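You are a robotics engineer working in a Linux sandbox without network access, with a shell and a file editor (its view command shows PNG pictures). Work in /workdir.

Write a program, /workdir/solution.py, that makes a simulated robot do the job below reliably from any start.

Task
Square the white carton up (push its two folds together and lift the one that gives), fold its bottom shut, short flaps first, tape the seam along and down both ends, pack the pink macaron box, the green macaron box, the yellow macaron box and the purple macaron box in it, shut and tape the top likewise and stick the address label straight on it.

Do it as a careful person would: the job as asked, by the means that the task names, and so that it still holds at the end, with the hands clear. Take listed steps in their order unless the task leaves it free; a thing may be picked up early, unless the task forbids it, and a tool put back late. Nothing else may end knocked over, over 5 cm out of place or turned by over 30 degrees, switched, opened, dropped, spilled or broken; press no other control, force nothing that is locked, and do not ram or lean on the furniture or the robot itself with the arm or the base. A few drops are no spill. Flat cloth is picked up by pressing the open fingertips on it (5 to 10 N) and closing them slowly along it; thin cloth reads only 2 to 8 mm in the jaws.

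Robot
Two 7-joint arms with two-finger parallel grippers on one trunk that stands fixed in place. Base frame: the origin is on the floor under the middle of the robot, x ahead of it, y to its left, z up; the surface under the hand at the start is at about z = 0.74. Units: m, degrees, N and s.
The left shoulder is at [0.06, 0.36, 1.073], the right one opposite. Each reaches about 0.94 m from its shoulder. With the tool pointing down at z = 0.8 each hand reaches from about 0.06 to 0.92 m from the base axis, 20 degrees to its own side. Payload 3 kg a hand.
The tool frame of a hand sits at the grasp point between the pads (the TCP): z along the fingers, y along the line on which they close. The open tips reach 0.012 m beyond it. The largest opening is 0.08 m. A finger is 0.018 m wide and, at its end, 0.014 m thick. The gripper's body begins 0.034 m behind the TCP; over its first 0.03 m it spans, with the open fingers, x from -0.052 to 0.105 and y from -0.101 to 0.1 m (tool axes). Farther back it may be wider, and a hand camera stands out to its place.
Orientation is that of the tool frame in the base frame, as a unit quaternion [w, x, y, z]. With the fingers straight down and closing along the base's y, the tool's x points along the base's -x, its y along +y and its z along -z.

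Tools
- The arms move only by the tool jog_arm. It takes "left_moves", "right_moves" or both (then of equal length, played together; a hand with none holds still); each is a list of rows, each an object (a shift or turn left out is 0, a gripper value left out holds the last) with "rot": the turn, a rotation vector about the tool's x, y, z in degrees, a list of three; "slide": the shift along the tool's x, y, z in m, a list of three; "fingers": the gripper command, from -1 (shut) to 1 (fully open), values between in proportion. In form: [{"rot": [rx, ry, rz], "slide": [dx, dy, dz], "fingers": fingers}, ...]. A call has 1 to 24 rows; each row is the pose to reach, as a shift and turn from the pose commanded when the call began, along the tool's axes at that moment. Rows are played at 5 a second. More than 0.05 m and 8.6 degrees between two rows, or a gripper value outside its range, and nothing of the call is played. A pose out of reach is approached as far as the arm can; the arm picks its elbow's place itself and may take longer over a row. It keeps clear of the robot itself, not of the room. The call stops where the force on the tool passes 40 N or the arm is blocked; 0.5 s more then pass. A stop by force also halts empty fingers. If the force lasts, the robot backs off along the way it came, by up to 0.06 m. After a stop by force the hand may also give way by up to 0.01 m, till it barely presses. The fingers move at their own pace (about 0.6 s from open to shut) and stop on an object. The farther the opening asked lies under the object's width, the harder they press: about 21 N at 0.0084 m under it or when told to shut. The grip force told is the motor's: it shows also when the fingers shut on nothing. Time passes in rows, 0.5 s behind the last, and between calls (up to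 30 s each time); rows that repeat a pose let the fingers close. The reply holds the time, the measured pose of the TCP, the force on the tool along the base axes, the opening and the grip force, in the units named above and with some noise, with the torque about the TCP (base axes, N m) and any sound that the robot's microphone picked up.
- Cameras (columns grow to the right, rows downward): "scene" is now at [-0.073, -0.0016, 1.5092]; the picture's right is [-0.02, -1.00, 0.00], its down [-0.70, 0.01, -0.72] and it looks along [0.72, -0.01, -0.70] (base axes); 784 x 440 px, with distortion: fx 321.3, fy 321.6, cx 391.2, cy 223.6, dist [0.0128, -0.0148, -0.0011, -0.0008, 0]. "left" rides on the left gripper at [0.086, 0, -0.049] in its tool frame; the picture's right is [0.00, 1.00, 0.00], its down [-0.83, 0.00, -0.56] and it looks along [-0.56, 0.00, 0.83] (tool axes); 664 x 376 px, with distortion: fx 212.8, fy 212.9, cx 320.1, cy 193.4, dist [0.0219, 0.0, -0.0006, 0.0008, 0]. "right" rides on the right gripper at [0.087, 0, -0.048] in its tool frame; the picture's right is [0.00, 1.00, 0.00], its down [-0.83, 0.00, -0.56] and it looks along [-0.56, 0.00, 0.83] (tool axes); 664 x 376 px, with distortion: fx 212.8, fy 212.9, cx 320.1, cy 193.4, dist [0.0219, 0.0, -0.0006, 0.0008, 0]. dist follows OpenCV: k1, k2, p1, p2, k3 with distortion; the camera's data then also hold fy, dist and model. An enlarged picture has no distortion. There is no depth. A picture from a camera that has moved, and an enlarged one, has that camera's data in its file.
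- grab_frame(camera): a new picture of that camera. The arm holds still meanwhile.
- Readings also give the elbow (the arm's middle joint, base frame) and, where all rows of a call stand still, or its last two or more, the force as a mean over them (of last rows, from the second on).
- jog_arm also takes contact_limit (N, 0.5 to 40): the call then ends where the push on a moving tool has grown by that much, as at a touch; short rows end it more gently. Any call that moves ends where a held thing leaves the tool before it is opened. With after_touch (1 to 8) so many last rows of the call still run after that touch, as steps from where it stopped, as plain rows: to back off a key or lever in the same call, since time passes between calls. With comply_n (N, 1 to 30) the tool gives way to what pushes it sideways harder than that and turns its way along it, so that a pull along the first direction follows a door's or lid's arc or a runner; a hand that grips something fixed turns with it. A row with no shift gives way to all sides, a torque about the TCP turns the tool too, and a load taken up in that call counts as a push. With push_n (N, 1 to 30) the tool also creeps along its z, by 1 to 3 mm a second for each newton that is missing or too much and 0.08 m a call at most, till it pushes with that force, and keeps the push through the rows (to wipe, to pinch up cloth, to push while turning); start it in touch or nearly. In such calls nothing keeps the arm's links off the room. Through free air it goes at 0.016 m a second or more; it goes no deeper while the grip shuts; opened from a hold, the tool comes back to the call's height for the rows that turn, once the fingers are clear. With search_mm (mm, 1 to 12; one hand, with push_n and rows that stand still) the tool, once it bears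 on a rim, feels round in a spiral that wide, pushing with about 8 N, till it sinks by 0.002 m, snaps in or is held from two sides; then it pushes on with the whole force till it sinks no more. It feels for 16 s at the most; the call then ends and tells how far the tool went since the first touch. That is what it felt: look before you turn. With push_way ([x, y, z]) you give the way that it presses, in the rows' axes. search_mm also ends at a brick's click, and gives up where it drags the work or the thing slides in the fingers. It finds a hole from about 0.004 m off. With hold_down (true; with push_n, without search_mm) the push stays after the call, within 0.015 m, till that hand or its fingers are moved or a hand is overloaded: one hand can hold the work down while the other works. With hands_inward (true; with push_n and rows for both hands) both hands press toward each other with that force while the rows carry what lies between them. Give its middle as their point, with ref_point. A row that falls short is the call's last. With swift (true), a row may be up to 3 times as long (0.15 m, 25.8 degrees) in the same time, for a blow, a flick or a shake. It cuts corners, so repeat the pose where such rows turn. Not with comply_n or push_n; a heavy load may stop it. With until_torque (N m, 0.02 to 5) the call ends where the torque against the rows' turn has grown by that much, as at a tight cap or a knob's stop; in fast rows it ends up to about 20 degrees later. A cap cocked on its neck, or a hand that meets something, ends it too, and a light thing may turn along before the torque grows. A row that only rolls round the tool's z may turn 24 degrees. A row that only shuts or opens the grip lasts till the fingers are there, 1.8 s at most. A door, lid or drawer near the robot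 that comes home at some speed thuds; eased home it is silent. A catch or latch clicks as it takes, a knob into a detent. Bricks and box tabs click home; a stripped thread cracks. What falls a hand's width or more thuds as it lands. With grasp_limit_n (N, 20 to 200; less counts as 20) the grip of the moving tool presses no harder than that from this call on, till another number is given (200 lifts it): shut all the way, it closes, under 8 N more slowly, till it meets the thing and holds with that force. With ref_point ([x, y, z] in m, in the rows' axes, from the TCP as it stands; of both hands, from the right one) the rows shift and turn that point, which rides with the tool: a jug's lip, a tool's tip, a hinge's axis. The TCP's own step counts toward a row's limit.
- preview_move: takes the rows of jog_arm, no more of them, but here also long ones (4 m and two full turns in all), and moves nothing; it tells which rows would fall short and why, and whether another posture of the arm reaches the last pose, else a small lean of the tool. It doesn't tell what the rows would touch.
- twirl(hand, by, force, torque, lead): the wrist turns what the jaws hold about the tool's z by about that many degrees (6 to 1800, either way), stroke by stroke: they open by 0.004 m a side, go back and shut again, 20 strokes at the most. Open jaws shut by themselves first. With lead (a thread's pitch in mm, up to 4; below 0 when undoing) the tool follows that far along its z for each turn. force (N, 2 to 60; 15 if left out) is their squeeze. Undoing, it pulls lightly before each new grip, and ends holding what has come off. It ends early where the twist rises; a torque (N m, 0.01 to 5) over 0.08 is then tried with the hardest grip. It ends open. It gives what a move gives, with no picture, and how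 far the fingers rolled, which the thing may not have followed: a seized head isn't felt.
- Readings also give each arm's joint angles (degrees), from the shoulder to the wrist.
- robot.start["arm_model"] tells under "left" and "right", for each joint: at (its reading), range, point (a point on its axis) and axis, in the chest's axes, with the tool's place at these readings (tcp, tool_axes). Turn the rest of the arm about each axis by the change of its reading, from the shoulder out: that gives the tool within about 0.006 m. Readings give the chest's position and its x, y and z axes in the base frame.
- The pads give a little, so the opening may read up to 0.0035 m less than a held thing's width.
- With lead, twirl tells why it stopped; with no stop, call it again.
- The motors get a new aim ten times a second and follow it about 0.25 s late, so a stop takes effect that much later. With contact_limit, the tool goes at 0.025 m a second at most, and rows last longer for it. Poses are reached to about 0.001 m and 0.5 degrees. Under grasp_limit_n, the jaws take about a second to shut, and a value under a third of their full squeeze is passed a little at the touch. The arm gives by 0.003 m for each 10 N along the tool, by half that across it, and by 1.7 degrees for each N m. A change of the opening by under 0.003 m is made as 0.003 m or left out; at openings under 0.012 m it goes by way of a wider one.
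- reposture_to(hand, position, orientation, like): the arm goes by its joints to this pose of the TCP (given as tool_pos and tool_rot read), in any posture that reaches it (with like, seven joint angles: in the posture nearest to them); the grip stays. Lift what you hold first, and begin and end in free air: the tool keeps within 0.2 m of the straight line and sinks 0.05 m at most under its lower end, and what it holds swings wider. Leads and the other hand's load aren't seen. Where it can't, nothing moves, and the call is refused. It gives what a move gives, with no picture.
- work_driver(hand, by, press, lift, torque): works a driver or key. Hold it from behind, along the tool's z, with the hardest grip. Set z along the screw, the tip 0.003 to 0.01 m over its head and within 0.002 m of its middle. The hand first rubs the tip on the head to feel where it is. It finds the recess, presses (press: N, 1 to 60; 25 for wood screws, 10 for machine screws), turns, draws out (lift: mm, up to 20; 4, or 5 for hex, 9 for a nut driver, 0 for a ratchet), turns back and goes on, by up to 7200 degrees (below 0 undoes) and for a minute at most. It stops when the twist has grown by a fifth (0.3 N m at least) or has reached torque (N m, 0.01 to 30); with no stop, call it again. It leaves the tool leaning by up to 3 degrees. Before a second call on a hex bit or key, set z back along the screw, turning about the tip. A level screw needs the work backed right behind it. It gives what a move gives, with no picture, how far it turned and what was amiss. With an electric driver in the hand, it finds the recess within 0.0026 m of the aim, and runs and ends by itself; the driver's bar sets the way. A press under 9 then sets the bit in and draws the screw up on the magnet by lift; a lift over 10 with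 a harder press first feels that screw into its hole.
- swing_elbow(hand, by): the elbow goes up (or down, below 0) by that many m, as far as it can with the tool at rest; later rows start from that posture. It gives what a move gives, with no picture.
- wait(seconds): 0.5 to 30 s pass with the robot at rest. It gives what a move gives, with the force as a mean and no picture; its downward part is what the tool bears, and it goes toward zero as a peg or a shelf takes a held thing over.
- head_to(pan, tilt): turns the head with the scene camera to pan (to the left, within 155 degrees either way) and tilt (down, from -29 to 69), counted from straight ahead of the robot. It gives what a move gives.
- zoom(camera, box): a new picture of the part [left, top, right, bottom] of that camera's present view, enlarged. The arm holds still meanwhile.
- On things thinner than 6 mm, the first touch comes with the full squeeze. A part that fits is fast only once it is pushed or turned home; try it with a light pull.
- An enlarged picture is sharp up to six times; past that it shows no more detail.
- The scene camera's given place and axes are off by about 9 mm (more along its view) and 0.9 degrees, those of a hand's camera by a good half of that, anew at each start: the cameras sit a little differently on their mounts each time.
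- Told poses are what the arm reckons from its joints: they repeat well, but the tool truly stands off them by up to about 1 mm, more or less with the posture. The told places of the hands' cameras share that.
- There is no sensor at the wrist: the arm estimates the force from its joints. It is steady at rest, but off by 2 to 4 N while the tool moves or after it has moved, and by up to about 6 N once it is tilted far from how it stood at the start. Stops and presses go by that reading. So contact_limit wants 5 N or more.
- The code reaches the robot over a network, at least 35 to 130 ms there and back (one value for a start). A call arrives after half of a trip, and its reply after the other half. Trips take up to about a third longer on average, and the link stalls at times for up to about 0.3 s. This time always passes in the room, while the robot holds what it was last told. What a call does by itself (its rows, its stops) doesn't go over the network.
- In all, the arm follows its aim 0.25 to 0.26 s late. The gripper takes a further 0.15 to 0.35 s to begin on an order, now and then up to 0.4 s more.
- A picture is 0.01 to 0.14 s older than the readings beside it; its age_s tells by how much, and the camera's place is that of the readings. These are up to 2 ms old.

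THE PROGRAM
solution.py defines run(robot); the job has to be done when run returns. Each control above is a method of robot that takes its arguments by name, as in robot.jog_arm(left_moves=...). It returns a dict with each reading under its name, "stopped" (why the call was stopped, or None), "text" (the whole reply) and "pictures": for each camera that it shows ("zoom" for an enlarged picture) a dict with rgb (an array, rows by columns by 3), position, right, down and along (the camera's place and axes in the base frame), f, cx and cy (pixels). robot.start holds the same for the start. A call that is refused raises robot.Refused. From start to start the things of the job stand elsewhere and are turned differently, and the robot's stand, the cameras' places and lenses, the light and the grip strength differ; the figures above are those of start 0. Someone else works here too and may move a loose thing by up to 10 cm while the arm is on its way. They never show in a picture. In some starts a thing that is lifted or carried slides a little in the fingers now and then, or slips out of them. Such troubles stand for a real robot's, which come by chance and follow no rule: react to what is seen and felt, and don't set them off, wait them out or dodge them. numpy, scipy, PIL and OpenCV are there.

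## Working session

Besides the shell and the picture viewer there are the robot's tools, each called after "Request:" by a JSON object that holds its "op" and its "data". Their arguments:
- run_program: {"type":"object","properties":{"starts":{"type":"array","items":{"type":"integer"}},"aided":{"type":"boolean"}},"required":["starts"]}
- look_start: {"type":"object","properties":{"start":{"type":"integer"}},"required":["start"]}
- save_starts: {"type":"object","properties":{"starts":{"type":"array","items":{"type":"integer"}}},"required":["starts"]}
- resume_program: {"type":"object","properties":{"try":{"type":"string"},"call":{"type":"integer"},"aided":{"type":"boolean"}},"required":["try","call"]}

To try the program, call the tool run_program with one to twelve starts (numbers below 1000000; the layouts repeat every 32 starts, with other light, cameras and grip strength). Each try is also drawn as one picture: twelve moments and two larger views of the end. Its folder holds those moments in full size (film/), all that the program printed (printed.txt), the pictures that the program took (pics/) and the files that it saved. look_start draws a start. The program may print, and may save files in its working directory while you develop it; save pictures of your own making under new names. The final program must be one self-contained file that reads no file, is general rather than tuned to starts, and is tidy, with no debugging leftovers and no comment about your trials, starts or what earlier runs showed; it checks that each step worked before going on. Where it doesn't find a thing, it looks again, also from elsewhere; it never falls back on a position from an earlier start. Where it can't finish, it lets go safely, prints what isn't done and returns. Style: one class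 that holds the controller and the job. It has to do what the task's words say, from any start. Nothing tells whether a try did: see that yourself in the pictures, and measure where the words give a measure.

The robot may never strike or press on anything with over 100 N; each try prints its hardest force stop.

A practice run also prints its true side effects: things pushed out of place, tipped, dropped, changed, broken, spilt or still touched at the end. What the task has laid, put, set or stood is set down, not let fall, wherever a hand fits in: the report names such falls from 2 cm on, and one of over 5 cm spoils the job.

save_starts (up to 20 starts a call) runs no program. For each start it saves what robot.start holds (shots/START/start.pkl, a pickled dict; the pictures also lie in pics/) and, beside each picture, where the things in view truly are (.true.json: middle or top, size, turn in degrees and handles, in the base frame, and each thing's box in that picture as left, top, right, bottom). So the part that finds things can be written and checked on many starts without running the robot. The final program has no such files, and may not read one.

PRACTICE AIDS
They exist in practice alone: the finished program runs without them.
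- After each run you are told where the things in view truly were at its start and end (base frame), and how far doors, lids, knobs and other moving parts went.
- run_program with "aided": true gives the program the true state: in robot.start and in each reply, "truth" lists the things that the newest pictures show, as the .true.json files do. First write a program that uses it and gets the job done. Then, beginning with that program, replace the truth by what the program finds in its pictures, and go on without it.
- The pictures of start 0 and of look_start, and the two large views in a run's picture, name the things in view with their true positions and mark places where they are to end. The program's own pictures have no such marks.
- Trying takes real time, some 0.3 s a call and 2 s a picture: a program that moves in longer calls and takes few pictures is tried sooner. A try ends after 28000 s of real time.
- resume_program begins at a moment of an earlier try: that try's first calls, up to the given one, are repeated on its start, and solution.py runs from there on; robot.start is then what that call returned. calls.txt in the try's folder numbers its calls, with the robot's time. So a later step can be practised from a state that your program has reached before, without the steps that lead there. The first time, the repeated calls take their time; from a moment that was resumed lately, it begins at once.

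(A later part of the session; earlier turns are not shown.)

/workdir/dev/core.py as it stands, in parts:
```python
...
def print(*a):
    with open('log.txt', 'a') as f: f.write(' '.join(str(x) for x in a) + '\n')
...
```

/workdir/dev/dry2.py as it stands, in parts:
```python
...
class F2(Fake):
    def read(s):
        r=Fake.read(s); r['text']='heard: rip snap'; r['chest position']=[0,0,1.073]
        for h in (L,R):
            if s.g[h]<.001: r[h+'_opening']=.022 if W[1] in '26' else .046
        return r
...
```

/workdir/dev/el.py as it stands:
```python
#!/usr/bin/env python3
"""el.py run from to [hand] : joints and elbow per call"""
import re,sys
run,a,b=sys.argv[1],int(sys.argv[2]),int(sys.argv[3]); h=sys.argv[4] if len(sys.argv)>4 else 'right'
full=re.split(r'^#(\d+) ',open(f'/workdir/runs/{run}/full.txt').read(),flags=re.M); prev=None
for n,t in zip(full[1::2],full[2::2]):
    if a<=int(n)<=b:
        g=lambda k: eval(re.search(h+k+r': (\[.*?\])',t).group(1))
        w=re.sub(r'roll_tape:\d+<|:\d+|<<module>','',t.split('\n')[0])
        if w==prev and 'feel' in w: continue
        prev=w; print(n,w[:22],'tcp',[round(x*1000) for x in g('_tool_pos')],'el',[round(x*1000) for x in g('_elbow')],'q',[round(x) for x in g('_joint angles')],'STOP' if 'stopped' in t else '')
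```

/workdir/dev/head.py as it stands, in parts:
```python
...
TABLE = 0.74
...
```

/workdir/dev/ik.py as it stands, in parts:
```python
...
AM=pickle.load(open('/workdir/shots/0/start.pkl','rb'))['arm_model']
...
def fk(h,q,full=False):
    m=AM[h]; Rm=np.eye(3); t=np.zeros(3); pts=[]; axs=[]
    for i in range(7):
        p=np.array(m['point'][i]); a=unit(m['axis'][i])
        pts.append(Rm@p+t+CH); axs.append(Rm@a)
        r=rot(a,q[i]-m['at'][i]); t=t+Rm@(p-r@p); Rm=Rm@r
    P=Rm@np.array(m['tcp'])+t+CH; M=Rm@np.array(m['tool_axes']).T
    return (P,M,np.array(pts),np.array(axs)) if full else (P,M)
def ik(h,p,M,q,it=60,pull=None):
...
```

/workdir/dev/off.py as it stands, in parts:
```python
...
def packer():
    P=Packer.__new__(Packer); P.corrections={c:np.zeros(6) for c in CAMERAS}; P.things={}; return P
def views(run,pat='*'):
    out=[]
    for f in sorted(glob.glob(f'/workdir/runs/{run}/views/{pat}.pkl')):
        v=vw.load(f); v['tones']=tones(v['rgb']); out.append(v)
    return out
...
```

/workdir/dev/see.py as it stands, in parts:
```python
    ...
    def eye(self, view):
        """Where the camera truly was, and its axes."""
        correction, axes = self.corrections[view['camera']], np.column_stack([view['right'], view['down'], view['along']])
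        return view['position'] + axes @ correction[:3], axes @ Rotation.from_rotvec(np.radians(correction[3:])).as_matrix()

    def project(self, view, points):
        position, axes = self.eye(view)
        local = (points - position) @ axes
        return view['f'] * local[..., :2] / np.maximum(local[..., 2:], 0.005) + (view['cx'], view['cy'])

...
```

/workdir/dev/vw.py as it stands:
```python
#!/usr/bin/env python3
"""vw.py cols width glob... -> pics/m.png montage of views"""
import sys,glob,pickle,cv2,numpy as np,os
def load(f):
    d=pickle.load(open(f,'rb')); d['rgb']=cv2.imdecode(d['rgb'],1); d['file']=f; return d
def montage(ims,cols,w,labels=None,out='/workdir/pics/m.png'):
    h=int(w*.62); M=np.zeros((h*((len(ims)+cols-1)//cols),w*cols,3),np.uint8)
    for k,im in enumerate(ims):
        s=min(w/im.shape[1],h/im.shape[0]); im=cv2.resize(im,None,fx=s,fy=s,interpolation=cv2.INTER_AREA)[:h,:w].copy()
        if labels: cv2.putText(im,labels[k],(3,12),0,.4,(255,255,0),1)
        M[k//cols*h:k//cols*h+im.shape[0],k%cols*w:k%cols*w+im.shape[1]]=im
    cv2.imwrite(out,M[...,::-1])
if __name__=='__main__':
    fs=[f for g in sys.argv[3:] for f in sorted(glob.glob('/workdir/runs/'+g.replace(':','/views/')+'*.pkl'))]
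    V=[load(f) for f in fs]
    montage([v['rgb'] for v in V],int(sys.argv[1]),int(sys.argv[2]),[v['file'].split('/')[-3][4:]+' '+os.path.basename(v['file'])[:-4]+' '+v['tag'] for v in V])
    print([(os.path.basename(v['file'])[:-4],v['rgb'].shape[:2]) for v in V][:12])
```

View /workdir/runs/033_start0/film.png

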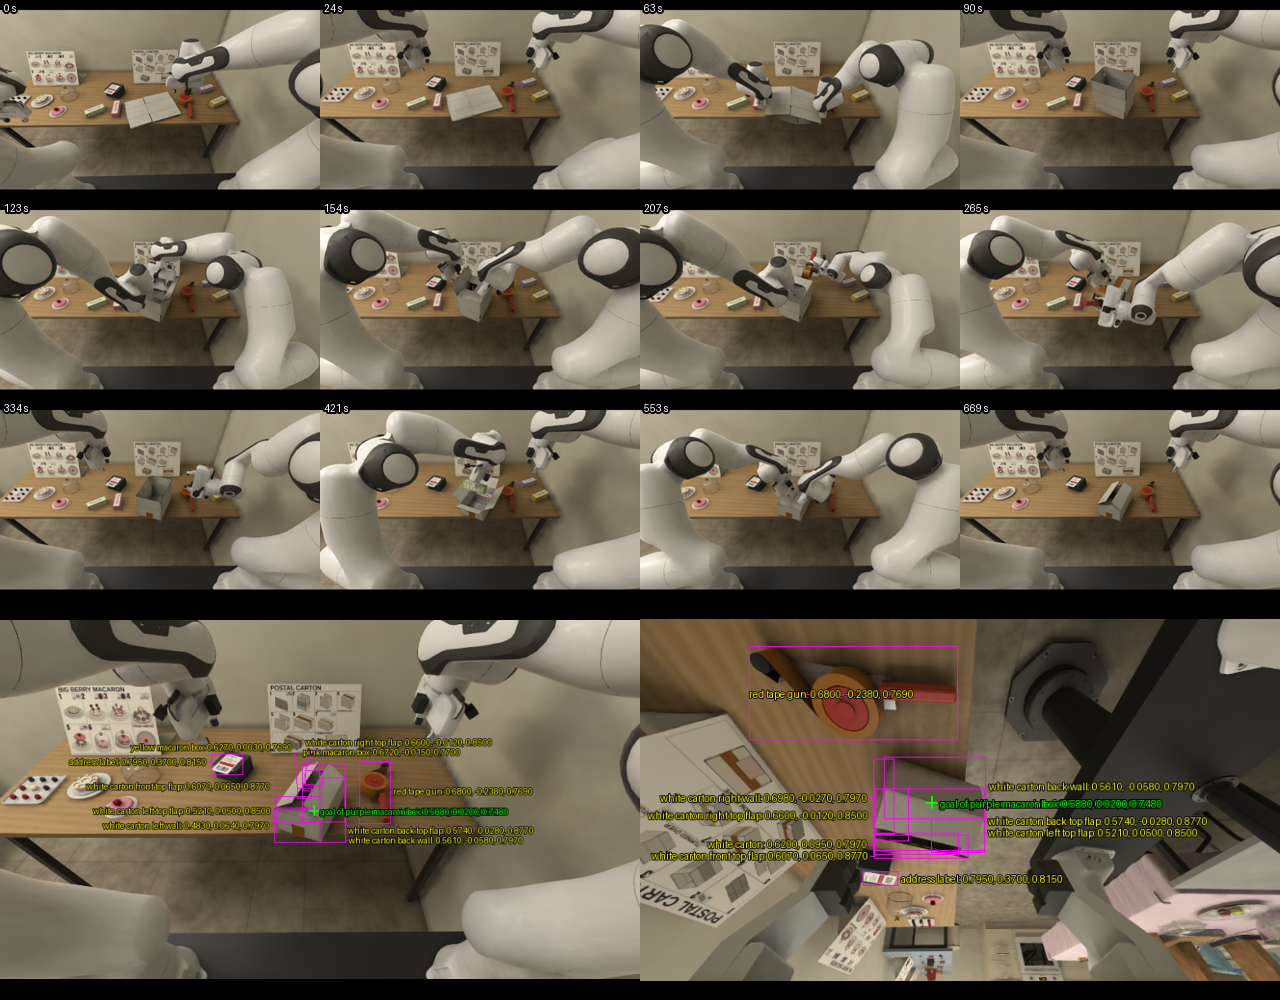

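```bash
cd /workdir/runs; for r in 033_start*; do echo "== $r"; grep -B1 "^  held" $r/log.txt | grep -v "^--" | paste - - | grep "gun\[" | sed -E 's/^(#[0-9]+) t[0-9]+ ([a-z_]+).*(gun\[[^]]*\] t[0-9]+).*held/\1 \2 \3 held/' ; done; cat /workdir/dev/t20.py; cat /workdir/dev/off.py
```

```text
== 033_start0
#104 bring_gun gun[-3 1 -1] t90 held [0.8 1.4] 0.82
#119 roll_tape gun[-3 1 0] t91 held [0.8 1.2] 0.84
#165 put_down gun[-5 1 4] t6 held [-0.5  5.7] 0.75
#324 bring_gun gun[-2 2 2] t94 held [1.4 4.4] 0.84
#339 roll_tape gun[-3 1 2] t94 held [1.7 4.3] 0.88
#351 put_down gun[-2 2 3] t4 held [0.6 4.4] 0.78
== 033_start10
#118 bring_gun gun[-2 0 -1] t90 held [0.1 1. ] 0.82
#131 roll_tape gun[-2 0 0] t90 held [0.1 0.8] 0.88
== 033_start13
#120 bring_gun gun[-3 0 0] t91 held [1.4 1.5] 0.85
#134 roll_tape gun[-3 0 -1] t91 held [1.1 1.2] 0.87
== 033_start15
#130 bring_gun gun[-4 0 -3] t90 held [0.8 2.4] 0.62
#144 roll_tape gun[-4 1 -2] t90 held [0.1 2.2] 0.61
== 033_start2
#103 bring_gun gun[-4 1 -1] t90 held [0.6 0.5] 0.83
#119 roll_tape gun[-4 1 0] t90 held [1.1 0.4] 0.85
#151 put_down gun[-4 0 0] t0 held [1.7 0.7] 0.84
#299 bring_gun gun[-5 1 -1] t90 held [-0.7 -0.6] 0.88
#311 roll_tape gun[-6 1 -1] t90 held [-0.6 -0.6] 0.87
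== 033_start7
#102 bring_gun gun[-4 1 0] t90 held [1.9 1.4] 0.82
#117 roll_tape gun[-3 1 0] t90 held [1.4 1.3] 0.83
#148 put_down gun[-4 1 -1] t0 held [-0.7  0.6] 0.84
import re,sys,glob,numpy as np
from scipy.spatial.transform import Rotation as R
exec(open('head.py').read())
def table(run,only=None):
    log={int(l.split()[0][1:]):l for l in open(f'/workdir/runs/{run}/log.txt') if l.startswith('#')}
    try: full=re.split(r'^#(\d+) ',open(f'/workdir/runs/{run}/full.txt').read(),flags=re.M)
    except FileNotFoundError: return
    off=None; out=[]
    for n,t in zip(full[1::2],full[2::2]):
        n=int(n); l=log.get(n,''); w=t.split('\n')[0]
        g=lambda k: np.array(eval(re.search(k+r': (\[.*?\])',t).group(1)))
        m=re.search(r'gun\[([^]]*)\]',l)
        if 'bring_gun' in w and m and off is None: off=np.array([float(x) for x in m.group(1).split()])/1000
        if 'put_down' in w: off=None
        if not re.search('tape_end|round_corner|cut_tape|roll_tape',w): continue
        i=re.search(r'in\[([^]]*)\] y(-?\d+)',l)
        if not i: continue
        c=np.array([float(x) for x in i.group(1).split()])/1000; yaw=wrap(float(i.group(2))+23,180)-23
        rim=RIM_BOTTOM_UP if c[2]>.85 else RIM_UPRIGHT
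        q=g('right_tool_rot'); M=R.from_quat([*q[1:],q[0]]).as_matrix(); p=g('right_tool_pos')
        point,tool=vec(-0.039,HANDLE_MIDDLE[1],.004),leaning(-X,-14)
        r=p+M@(tool.T@(GUN_ROLLER-point)+(off if off is not None else 0))
        a=heading(yaw); b=heading(yaw+90); cen=c*[1,1,0]+b*.0033*(1 if rim>.9 else -1)*0
        wax=M@tool.T@Z
        out.append((n,re.sub(r'roll_tape:\d+<|:\d+','',w),'B' if rim>.9 else 'T',np.round([(r-cen)@a*1000,(r-cen)@b*1000,(r[2]-rim-CARD/2)*1000]).astype(int).tolist(),'yaw%.1f'%np.degrees(np.arcsin(wax@a)),'F%.0f'%(g('right_contact_force')@a),'o%.1f'%(1000*float(re.search(r'right_opening: (\S+)',t).group(1))),' '.join(re.findall(r'heard:(.*)',t))))
    return out
if __name__=='__main__':
  for run in sys.argv[1:]:
    T=table(run) or []; print('==',run); prev=None
    for k,row in enumerate(T):
        if row[1].startswith('tape_end') and abs(row[3][0])>100 and (row[-1] or k==0 or T[k-1][1]!=row[1]): print(*row)
"""offline perception harness"""
import sys,glob,time,pickle,os,vw
exec(''.join(open('/workdir/dev/'+f).read() for f in ('head.py','geo.py','ctl.py','see.py','find.py','job.py')))
np.set_printoptions(precision=2,suppress=True,linewidth=200)
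NAMES = dict({b: b + ' macaron box' for b in BOXES}, gun='red tape gun', label='address label')
def packer():
    P=Packer.__new__(Packer); P.corrections={c:np.zeros(6) for c in CAMERAS}; P.things={}; return P
def views(run,pat='*'):
    out=[]
    for f in sorted(glob.glob(f'/workdir/runs/{run}/views/{pat}.pkl')):
        v=vw.load(f); v['tones']=tones(v['rgb']); out.append(v)
    return out
def true_state(v,name):
    T=v['truth']
    if name=='flat':
        a=heading(T['white carton inside']['yaw']); c=vec(*T['white carton']['centre'])+a*.08 if 'white carton' in v['fresh'] else vec(*T['white carton inside']['top'])+np.cross(Z,a)*.05+a*.08
        yaw=T['white carton inside']['yaw']
        if 'white carton back wall' in v['fresh']: d=vec(*v['fresh']['white carton back wall']['axis']); yaw=azimuth(d)+90
        return vec(c[0],c[1],wrap(yaw+90,180))
    t=T[NAMES[name]]; return vec(*t['centre'][:2],wrap(t['yaw']+90,180) if name=='label' else t['yaw'])
def overlay(P,v,solid,colour,reach=.003,k=2):
    im=cv2.resize(v['rgb'],None,fx=k,fy=k,interpolation=cv2.INTER_CUBIC); m=P.match_edges(solid,colour,v,reach)
    if m:
        px=P.project(v,on_blocks(solid,m['owners'],m['spots'])); r=P.misfits(solid,m)
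        for p,w,e in zip(px,m['weights'],r): cv2.circle(im,tuple(int(x) for x in (p+.5)*k),2,(0,255,0) if w>.5 and abs(e)<.001 else (255,0,255) if w>.5 else (0,0,255),-1)
    return im
RUNS=('025_start0','025_start2','025_start7','025_start10','025_start12','025_start13','026_start1','026_start4')
def cal(r):
    P=packer(); P.corrections=pickle.load(open('/tmp/cal_%s.pkl'%r.split('_')[1],'rb')); return P
ALL=sorted(set(x.split('/')[-2] for x in glob.glob('/workdir/runs/02[5-9]_start*/views')+glob.glob('/workdir/runs/0[3-9]*_start*/views')))
def tagged(r,*tags): return [v for v in (vw.load(f) for f in sorted(glob.glob(f'/workdir/runs/{r}/views/*.pkl'))) if any(v['tag'].startswith(t) for t in tags) and v.update(tones=tones(v['rgb'])) is None]
def true_carton(v):
    T = v['fresh']; i = T['white carton inside']; a = heading(i['yaw']); p = vec(*i['top']) * [1, 1, 0]
    th = [T[k]['now'] if 'back' not in k else 180 - T[k]['now'] for k in ('white carton left wall', 'white carton right wall', 'white carton back wall') if k in T]
    th = th[0] if th else 90
    m = np.cross(Z, a) * (1 if v['guess'][2] == RIM_BOTTOM_UP else -1)
    if 'white carton' in T: m = np.cross(Z, a) * np.sign(np.cross(Z, a) @ (p - T['white carton']['centre']))
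    return vec(*(p + .08 * (a * cos(th) + m * (sin(th) - 1)))[:2], wrap(i['yaw'] - 20, 180) + 20, th)
def groups(V):
    G=[]
    for v in V:
        if G and v['n']==G[-1][-1]['n']+1: G[-1].append(v)
        else: G.append([v])
    return G
```

```bash
cd /workdir/dev; ./vw.py 3 420 033_start0:105 033_start0:120 033_start0:166 033_start0:325 033_start0:340 033_start0:352
```

```text
[('105_right', (377, 664)), ('120_right', (377, 664)), ('166_right', (377, 664)), ('325_right', (377, 664)), ('340_right', (377, 664)), ('352_right', (377, 664))]
```

View /workdir/pics/m.png

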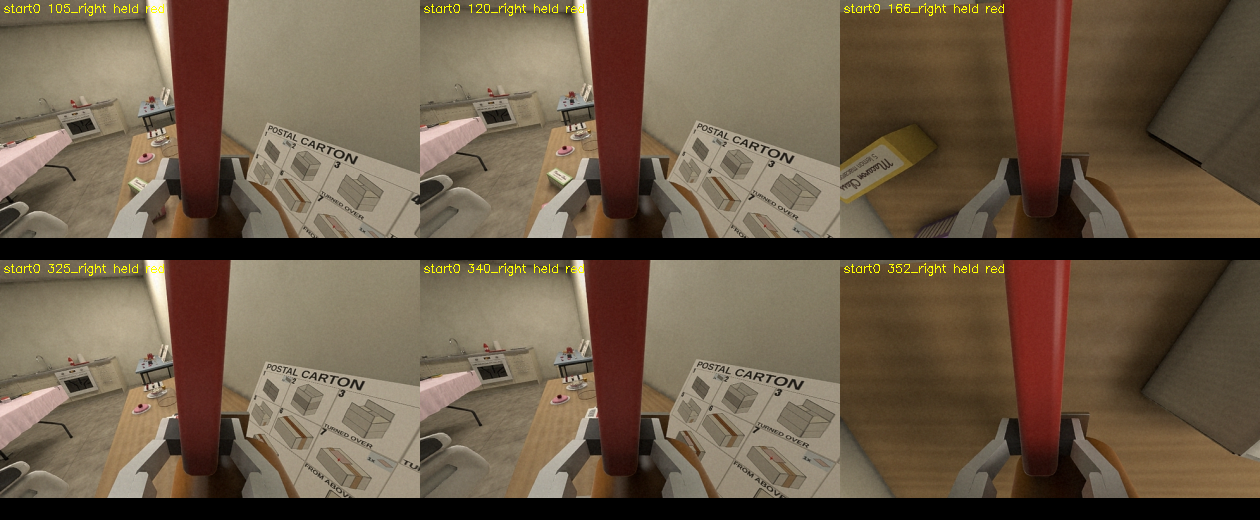

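```bash
cd /workdir/dev; ./el.py 033_start10 113 165; ./el.py 033_start2 293 345; cat ld.py | head -20
```

```text
113 take_gun<bring_gun tcp [624, -220, 772] el [329, -369, 1257] q [-9, 42, 23, 107, -18, 49, 22] 
114 take_hold<take_gun tcp [624, -221, 772] el [329, -369, 1258] q [-9, 42, 23, 107, -17, 49, 22] 
115 bring_gun<tape_seam tcp [624, -221, 808] el [315, -369, 1277] q [-10, 38, 24, 108, -16, 53, 21] 
116 bring_gun<tape_seam tcp [623, -220, 998] el [239, -359, 1346] q [-12, 20, 28, 104, -6, 72, 17] 
117 bring_gun<tape_seam tcp [664, -193, 1157] el [203, -409, 1363] q [-39, 15, 39, 118, 98, 80, 49] 
118 bring_gun<tape_seam tcp [749, -60, 1154] el [279, -390, 1313] q [-23, 31, 43, 101, 112, 57, 47] 
120 tape_seam tcp [847, -99, 947] el [369, -391, 1173] q [-15, 60, 36, 79, 106, 49, 87] 
121 feel_for_carton tcp [847, -99, 947] el [369, -391, 1174] q [-15, 60, 36, 79, 106, 49, 87] 
129 tape_end tcp [838, -97, 993] el [356, -395, 1206] q [-17, 54, 38, 83, 108, 47, 87] 
130 round_corner tcp [765, -67, 1102] el [303, -399, 1288] q [-22, 37, 43, 99, 113, 55, 53] 
131 round_corner tcp [712, -46, 1129] el [269, -391, 1322] q [-25, 29, 45, 108, 115, 60, 37] 
133 feel_for_carton tcp [700, -41, 1130] el [262, -389, 1328] q [-25, 27, 46, 110, 116, 61, 34] 
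140 tape_seam tcp [601, -1, 1130] el [202, -360, 1367] q [-27, 14, 51, 126, 127, 67, 22] 
141 hold_beside_seam<tape_ tcp [600, 0, 1130] el [201, -360, 1367] q [-27, 14, 51, 127, 127, 67, 22] 
142 hold_beside_seam<tape_ tcp [600, -1, 1130] el [202, -360, 1367] q [-27, 14, 51, 127, 127, 67, 22] 
143 tape_seam tcp [426, 68, 1129] el [42, -279, 1389] q [-19, -16, 59, 148, 150, 75, 12] 
144 round_corner tcp [301, 116, 1059] el [-17, -254, 1372] q [-16, -23, 74, 155, 160, 76, -30] 
145 round_corner tcp [262, 131, 976] el [14, -222, 1365] q [-38, -19, 103, 154, 164, 76, -62] 
146 feel_for_carton tcp [258, 133, 970] el [26, -222, 1367] q [-42, -17, 107, 154, 164, 76, -64] 
157 tape_end tcp [270, 128, 929] el [46, -181, 1346] q [-64, -22, 128, 153, 164, 84, -65] 
158 cut_tape tcp [317, 110, 1013] el [101, -273, 1385] q [-66, -4, 119, 154, 153, 78, -42] 
159 cut_tape tcp [336, 103, 1030] el [110, -290, 1388] q [-67, -1, 117, 153, 151, 76, -34] 
160 cut_tape tcp [345, 98, 1037] el [114, -295, 1389] q [-67, -1, 116, 153, 150, 77, -30] 
161 cut_tape tcp [353, 96, 1042] el [117, -302, 1389] q [-67, 1, 115, 152, 149, 76, -27] 
162 cut_tape tcp [360, 93, 1046] el [118, -304, 1389] q [-68, 1, 114, 152, 149, 76, -24] 
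163 tape_seam tcp [372, 88, 1153] el [154, -435, 1377] q [-74, 26, 123, 147, 148, 52, -18] 
164 tape_seam tcp [396, 60, 1160] el [155, -461, 1369] q [-77, 30, 122, 148, 143, 50, -12] STOP
165 let_go tcp [393, 63, 1163] el [154, -463, 1368] q [-77, 30, 123, 147, 144, 48, -12] STOP
293 take_gun<bring_gun tcp [623, -272, 818] el [302, -384, 1290] q [-13, 34, 23, 111, -14, 52, 17] 
294 take_gun<bring_gun tcp [622, -272, 773] el [322, -384, 1267] q [-12, 40, 21, 110, -15, 48, 18] 
295 take_hold<take_gun tcp [622, -272, 773] el [322, -384, 1267] q [-12, 40, 21, 110, -15, 48, 18] 
296 bring_gun<tape_seam tcp [622, -273, 808] el [308, -387, 1284] q [-14, 36, 23, 110, -15, 52, 18] 
297 bring_gun<tape_seam tcp [622, -273, 998] el [228, -371, 1353] q [-17, 17, 27, 107, -5, 72, 13] 
298 bring_gun<tape_seam tcp [596, -200, 1088] el [183, -397, 1373] q [-38, 10, 35, 133, 101, 85, 38] 
299 bring_gun<tape_seam tcp [678, -66, 1077] el [258, -387, 1331] q [-23, 26, 40, 119, 122, 66, 34] 
301 tape_seam tcp [774, -108, 865] el [366, -410, 1177] q [-18, 59, 33, 94, 116, 58, 73] 
302 feel_for_carton tcp [774, -108, 865] el [365, -410, 1178] q [-18, 59, 33, 94, 116, 58, 73] 
309 tape_end tcp [768, -106, 912] el [351, -413, 1212] q [-20, 52, 36, 99, 118, 56, 73] 
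310 round_corner tcp [689, -71, 1028] el [288, -400, 1304] q [-23, 33, 40, 117, 122, 66, 39] 
311 round_corner tcp [640, -49, 1051] el [257, -386, 1332] q [-23, 25, 42, 124, 124, 69, 24] 
313 feel_for_carton tcp [629, -45, 1053] el [251, -382, 1337] q [-23, 24, 42, 126, 124, 70, 22] 
318 tape_seam tcp [532, -2, 1054] el [200, -351, 1368] q [-22, 13, 47, 140, 134, 75, 10] 
319 hold_beside_seam<tape_ tcp [531, -1, 1054] el [199, -351, 1368] q [-22, 13, 47, 140, 134, 75, 10] 
320 hold_beside_seam<tape_ tcp [531, -1, 1054] el [200, -351, 1368] q [-22, 13, 47, 140, 134, 75, 10] 
321 tape_seam tcp [359, 74, 1053] el [76, -290, 1391] q [-13, -7, 61, 157, 160, 81, -3] 
322 round_corner tcp [236, 127, 983] el [213, -322, 1359] q [163, -22, -104, 156, 158, 72, -74] 
323 round_corner tcp [196, 145, 900] el [376, -373, 1156] q [164, -69, -114, 148, 147, 57, -138] 
324 feel_for_carton tcp [193, 146, 895] el [379, -375, 1140] q [164, -72, -115, 148, 146, 56, -140] 
331 tape_end tcp [200, 142, 853] el [385, -390, 1081] q [162, -81, -120, 144, 138, 52, -143] 
332 cut_tape tcp [246, 123, 938] el [371, -461, 1073] q [148, -85, -110, 148, 137, 45, -115] 
333 tape_seam tcp [305, 96, 1077] el [341, -515, 1132] q [136, -79, -91, 151, 152, 43, -80] 
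334 tape_seam tcp [312, 85, 1080] el [334, -528, 1131] q [134, -80, -90, 152, 153, 40, -77] STOP
335 let_go tcp [312, 86, 1231] el [122, -485, 1368] q [96, -36, -36, 148, 164, 39, -24] 
336 put_down<let_go tcp [347, 45, 1205] el [124, -509, 1357] q [94, -39, -41, 147, 131, 28, -5] STOP
import json,pickle,glob,sys
exec(open('/workdir/dev/core.py').read()); import builtins; print=builtins.print
def load(f):
    p=json.load(open(f[:-4]+'.json')); p={k:(np.array(v) if isinstance(v,list) else v) for k,v in p.items()}
    p['rgb']=np.array(Image.open(f).convert('RGB')); return p
```

```bash
cd /workdir/dev; python3 - <<'E'
import json,numpy as np
for n in range(16):
    T={}
    for c in ('scene','left','right'): T.update({x['name']:x for x in json.load(open(f'/workdir/shots/{n}/pics/000_{c}.true.json'))['things']})
    print(n,' | '.join('%s %.2f %.3f %d'%(k[:3],*T[k]['centre'][:2],T[k]['yaw']) for k in ['pink macaron box','green macaron box','yellow macaron box','purple macaron box','red tape gun','address label'] if k in T))
E
./vw.py 2 640 033_start7:00 033_start7:01 | cut -c1-300; ls /workdir/runs/033_start7/views | head -30 | tr '\n' ' '
```

```text
0 pin 0.62 0.310 -176 | gre 0.60 0.462 -57 | yel 0.69 -0.491 -63 | pur 0.85 -0.442 114 | red 0.68 -0.237 -3 | add 0.80 0.370 -111
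1 pin 0.57 0.362 1 | gre 0.52 0.527 130 | yel 0.72 -0.419 26 | pur 0.74 -0.325 -1 | red 0.66 -0.201 2 | add 0.76 0.400 -90
2 pin 0.53 0.317 -11 | gre 0.50 0.463 -13 | yel 0.53 -0.461 -39 | pur 0.66 -0.462 112 | red 0.67 -0.256 0 | add 0.71 0.384 -105
3 pin 0.62 0.312 1 | gre 0.65 0.408 -164 | yel 0.64 -0.419 -48 | pur 0.78 -0.431 90 | red 0.71 -0.251 2 | add 0.81 0.350 -90
4 pin 0.57 0.343 4 | gre 0.59 0.518 108 | yel 0.56 -0.385 76 | pur 0.75 -0.423 172 | red 0.75 -0.202 -3 | add 0.75 0.393 -67
5 pin 0.58 0.314 1 | gre 0.60 0.479 156 | yel 0.62 -0.475 -146 | pur 0.87 -0.399 9 | red 0.75 -0.264 8 | add 0.76 0.372 -79
6 pin 0.62 0.292 -8 | gre 0.59 0.487 92 | yel 0.62 -0.404 77 | pur 0.81 -0.446 -116 | red 0.66 -0.251 2 | add 0.76 0.350 -90
7 pin 0.58 0.241 14 | gre 0.66 0.390 -125 | yel 0.55 -0.470 -67 | pur 0.72 -0.553 176 | red 0.65 -0.286 -5 | add 0.79 0.334 -111
8 pin 0.54 0.394 100 | gre 0.74 0.284 70 | yel 0.61 -0.595 -164 | pur 0.68 -0.473 0 | red 0.64 -0.333 -15 | add 0.84 0.246 -94
9 pin 0.52 0.237 9 | gre 0.60 0.383 -49 | yel 0.72 -0.568 -70 | pur 0.50 -0.484 -2 | red 0.61 -0.311 11 | add 0.77 0.267 -73
10 pin 0.64 0.382 -63 | gre 0.57 0.515 -15 | yel 0.59 -0.398 63 | pur 0.85 -0.033 -86 | red 0.66 -0.201 2 | add 0.76 0.400 -90
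11 pin 0.57 0.212 1 | gre 0.63 0.317 36 | yel 0.59 -0.570 -168 | pur 0.78 -0.511 -175 | red 0.66 -0.351 2 | add 0.76 0.250 -90
12 pin 0.50 0.338 34 | gre 0.67 0.499 156 | yel 0.54 -0.418 -178 | pur 0.86 -0.394 -66 | red 0.61 -0.247 -2 | add 0.70 0.334 -100
13 pin 0.80 0.456 -3 | gre 0.66 0.355 -176 | yel 0.83 -0.440 -38 | pur 0.73 -0.408 88 | red 0.71 -0.251 2 | add 0.81 0.350 -90
14 pin 0.45 0.331 -114 | gre 0.58 0.420 -112 | yel 0.48 -0.486 -44 | pur 0.75 -0.431 8 | red 0.61 -0.301 2 | add 0.70 0.300 -90
15 pin 0.60 0.340 -8 | gre 0.59 0.489 -20 | yel 0.61 -0.414 -44 | pur 0.84 -0.434 -150 | red 0.68 -0.229 7 | add 0.74 0.390 -97
[('004_scene', (443, 784)), ('005_scene', (443, 784)), ('006_left', (377, 664)), ('007_right', (377, 664)), ('009_left', (377, 664)), ('010_right', (377, 664)), ('012_left', (377, 664)), ('013_right', (377, 664)), ('015_left', (377, 664)), ('016_right', (377, 664)), ('018_scene', (443, 784)), ('019_
004_scene.pkl 005_scene.pkl 006_left.pkl 007_right.pkl 009_left.pkl 010_right.pkl 012_left.pkl 013_right.pkl 015_left.pkl 016_right.pkl 018_scene.pkl 019_scene.pkl 020_scene.pkl 021_scene.pkl 023_left.pkl 024_right.pkl 027_scene.pkl 028_left.pkl 029_right.pkl 035_scene.pkl 037_scene.pkl 038_left.pkl 039_right.pkl 052_scene.pkl 053_left.pkl 054_right.pkl 073_scene.pkl 074_left.pkl 075_right.pkl 088_scene.pkl 
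```

View /workdir/runs/033_start7/film.png

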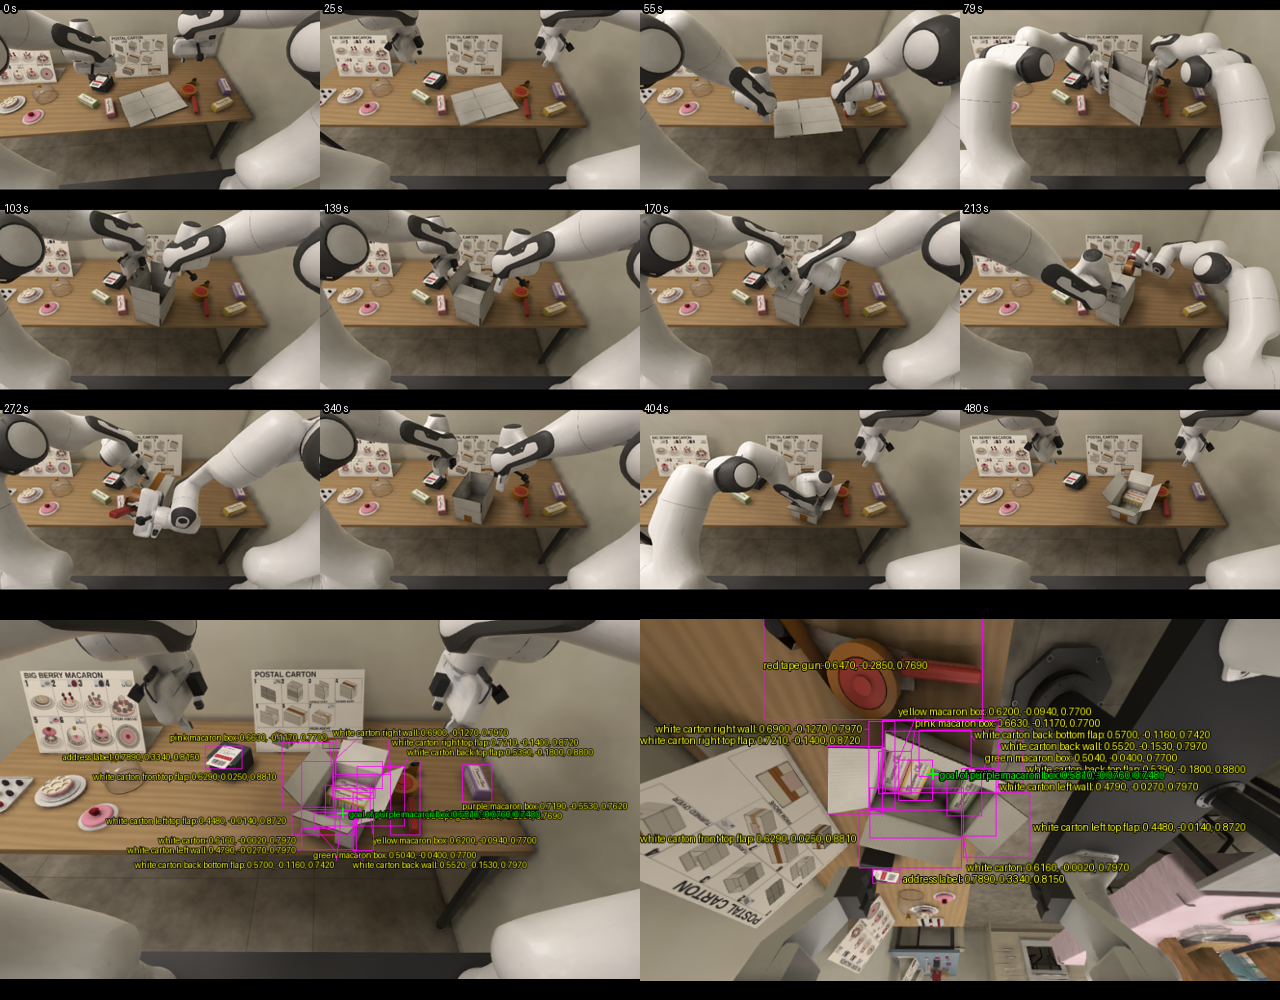

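```bash
cd /workdir/dev; cat > t23.py <<'E'
from off import *
ims=[]; labs=[]
for r in ('033_start0','033_start2','033_start7','033_start10','033_start13','033_start15','029_start5','025_start12'):
    V=[v for v in views(r,'0[0-2]*_scene')]
    v=[v for v in V if v['tag']=='scan']; 
    if not v: continue
    P=packer(); P.corrections=v[0]['corrections']
    xs=np.arange(1.05,.33,-.002); ys=np.arange(-.3,-.85,-.002)
    pts=np.array([[(x,y,TABLE) for y in ys] for x in xs])
    best=None
    for w in v[:2]:
        im=cv2.remap(w['rgb'],P.project(w,pts).astype(np.float32),None,cv2.INTER_LINEAR)
        if best is None or im.sum()>best.sum(): best=im
    im=best.copy()
    for y in (-.6,-.65,-.7,-.75): im[::6,int((-.3-y)/.002)]=(0,0,255)
    ims.append(im); labs.append(r)
M=np.hstack(ims[:4]); M2=np.hstack((ims[4:]+ims)[:4]); cv2.imwrite('/workdir/pics/m.png',np.vstack([M,M2])[...,::-1]); print(labs)
E
python3 t23.py
```

```text
['033_start0', '033_start2', '033_start7', '033_start10', '033_start13', '033_start15', '029_start5']
```

View /workdir/pics/m.png

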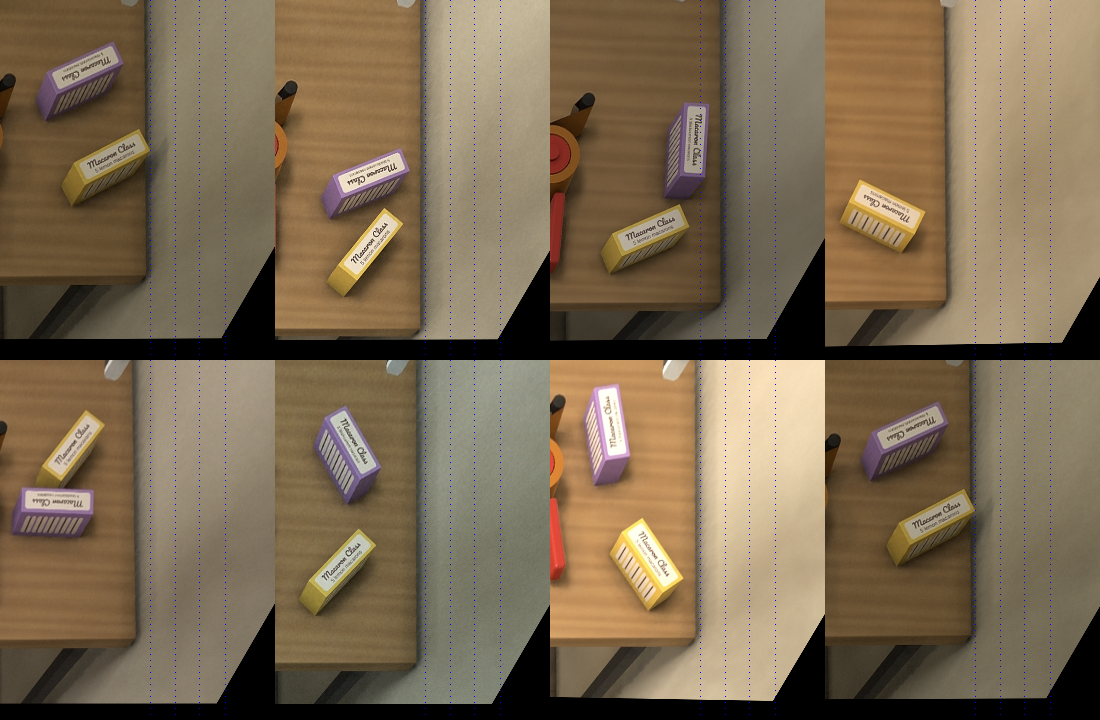

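```bash
cd /workdir/dev; cat >> ik.py <<'E'

def follow(h,p,M,q,n=3):
    """minimum-norm tracking with clamped joints, like the real arm"""
    lo,hi=np.array(AM[h]['range']).T; q=np.array(q,float); p0,M0=fk(h,q); rv=Rot.from_matrix(M0.T@M).as_rotvec()
    for k in list(range(1,n+1))+[n]:
        P,Mc,pts,axs=fk(h,q,True); e=np.r_[p0+(p-p0)*k/n-P,.3*Rot.from_matrix(M0@Rot.from_rotvec(rv*k/n).as_matrix()@Mc.T).as_rotvec()]
        J=np.vstack([np.cross(axs,P-pts).T,.3*axs.T]); W=np.ones(7)
        for _ in range(3):
            Jw=J*W; dq=Jw.T@np.linalg.solve(Jw@Jw.T+2e-5*np.eye(6),e); dq*=min(1,.25/max(1e-9,abs(dq).max())); q1=q+np.degrees(dq)
            out=((q1>hi)|(q1<lo))&(W>0)
            if not out.any(): break
            W[out]=0
        q=np.clip(q1,lo,hi)
    P,Mc,pts,axs=fk(h,q,True)
    return q,np.linalg.norm(p-P),np.degrees(Rot.from_matrix(M@Mc.T).magnitude()),pts
def elbow(h,q):
    P,M,pts,axs=fk(h,q,True); return pts[3]+axs[3]*((pts[2]-pts[3])@axs[3])
def swing(h,q,by):
    lo,hi=np.array(AM[h]['range']).T; p,M=fk(h,q); goal=elbow(h,q)[2]+by
    for _ in range(300):
        P,Mc,pts,axs=fk(h,q,True); J=np.vstack([np.cross(axs,P-pts).T,.3*axs.T]); n=np.linalg.svd(J)[2][-1]
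        z=elbow(h,q)[2]; c=[follow(h,p,M,q+s*n*1.5,1)[0] for s in (1,-1)]
        q1=min(c,key=lambda c:abs(elbow(h,c)[2]-goal))
        if abs(elbow(h,q1)[2]-goal)>=abs(z-goal)-1e-5: break
        q=q1
    return q
E
cat > t24.py <<'E'
exec(open('/workdir/dev/ik.py').read())
for q,e in (([-9, 42, 23, 107, -18, 49, 22],[329, -369, 1257]),([-64, -22, 128, 153, 164, 84, -65],[46, -181, 1346]),([164, -69, -114, 148, 147, 57, -138],[376, -373, 1156])):
    print(np.round(elbow(R,np.array(q,float))*1000),e)
E
python3 t24.py; grep -n "swing_elbow" -r /workdir/runs/*/calls.txt | head -3
```

```text
[ 330. -370. 1257.] [329, -369, 1257]
[  46. -183. 1347.] [46, -181, 1346]
[ 376. -372. 1155.] [376, -373, 1156]
```

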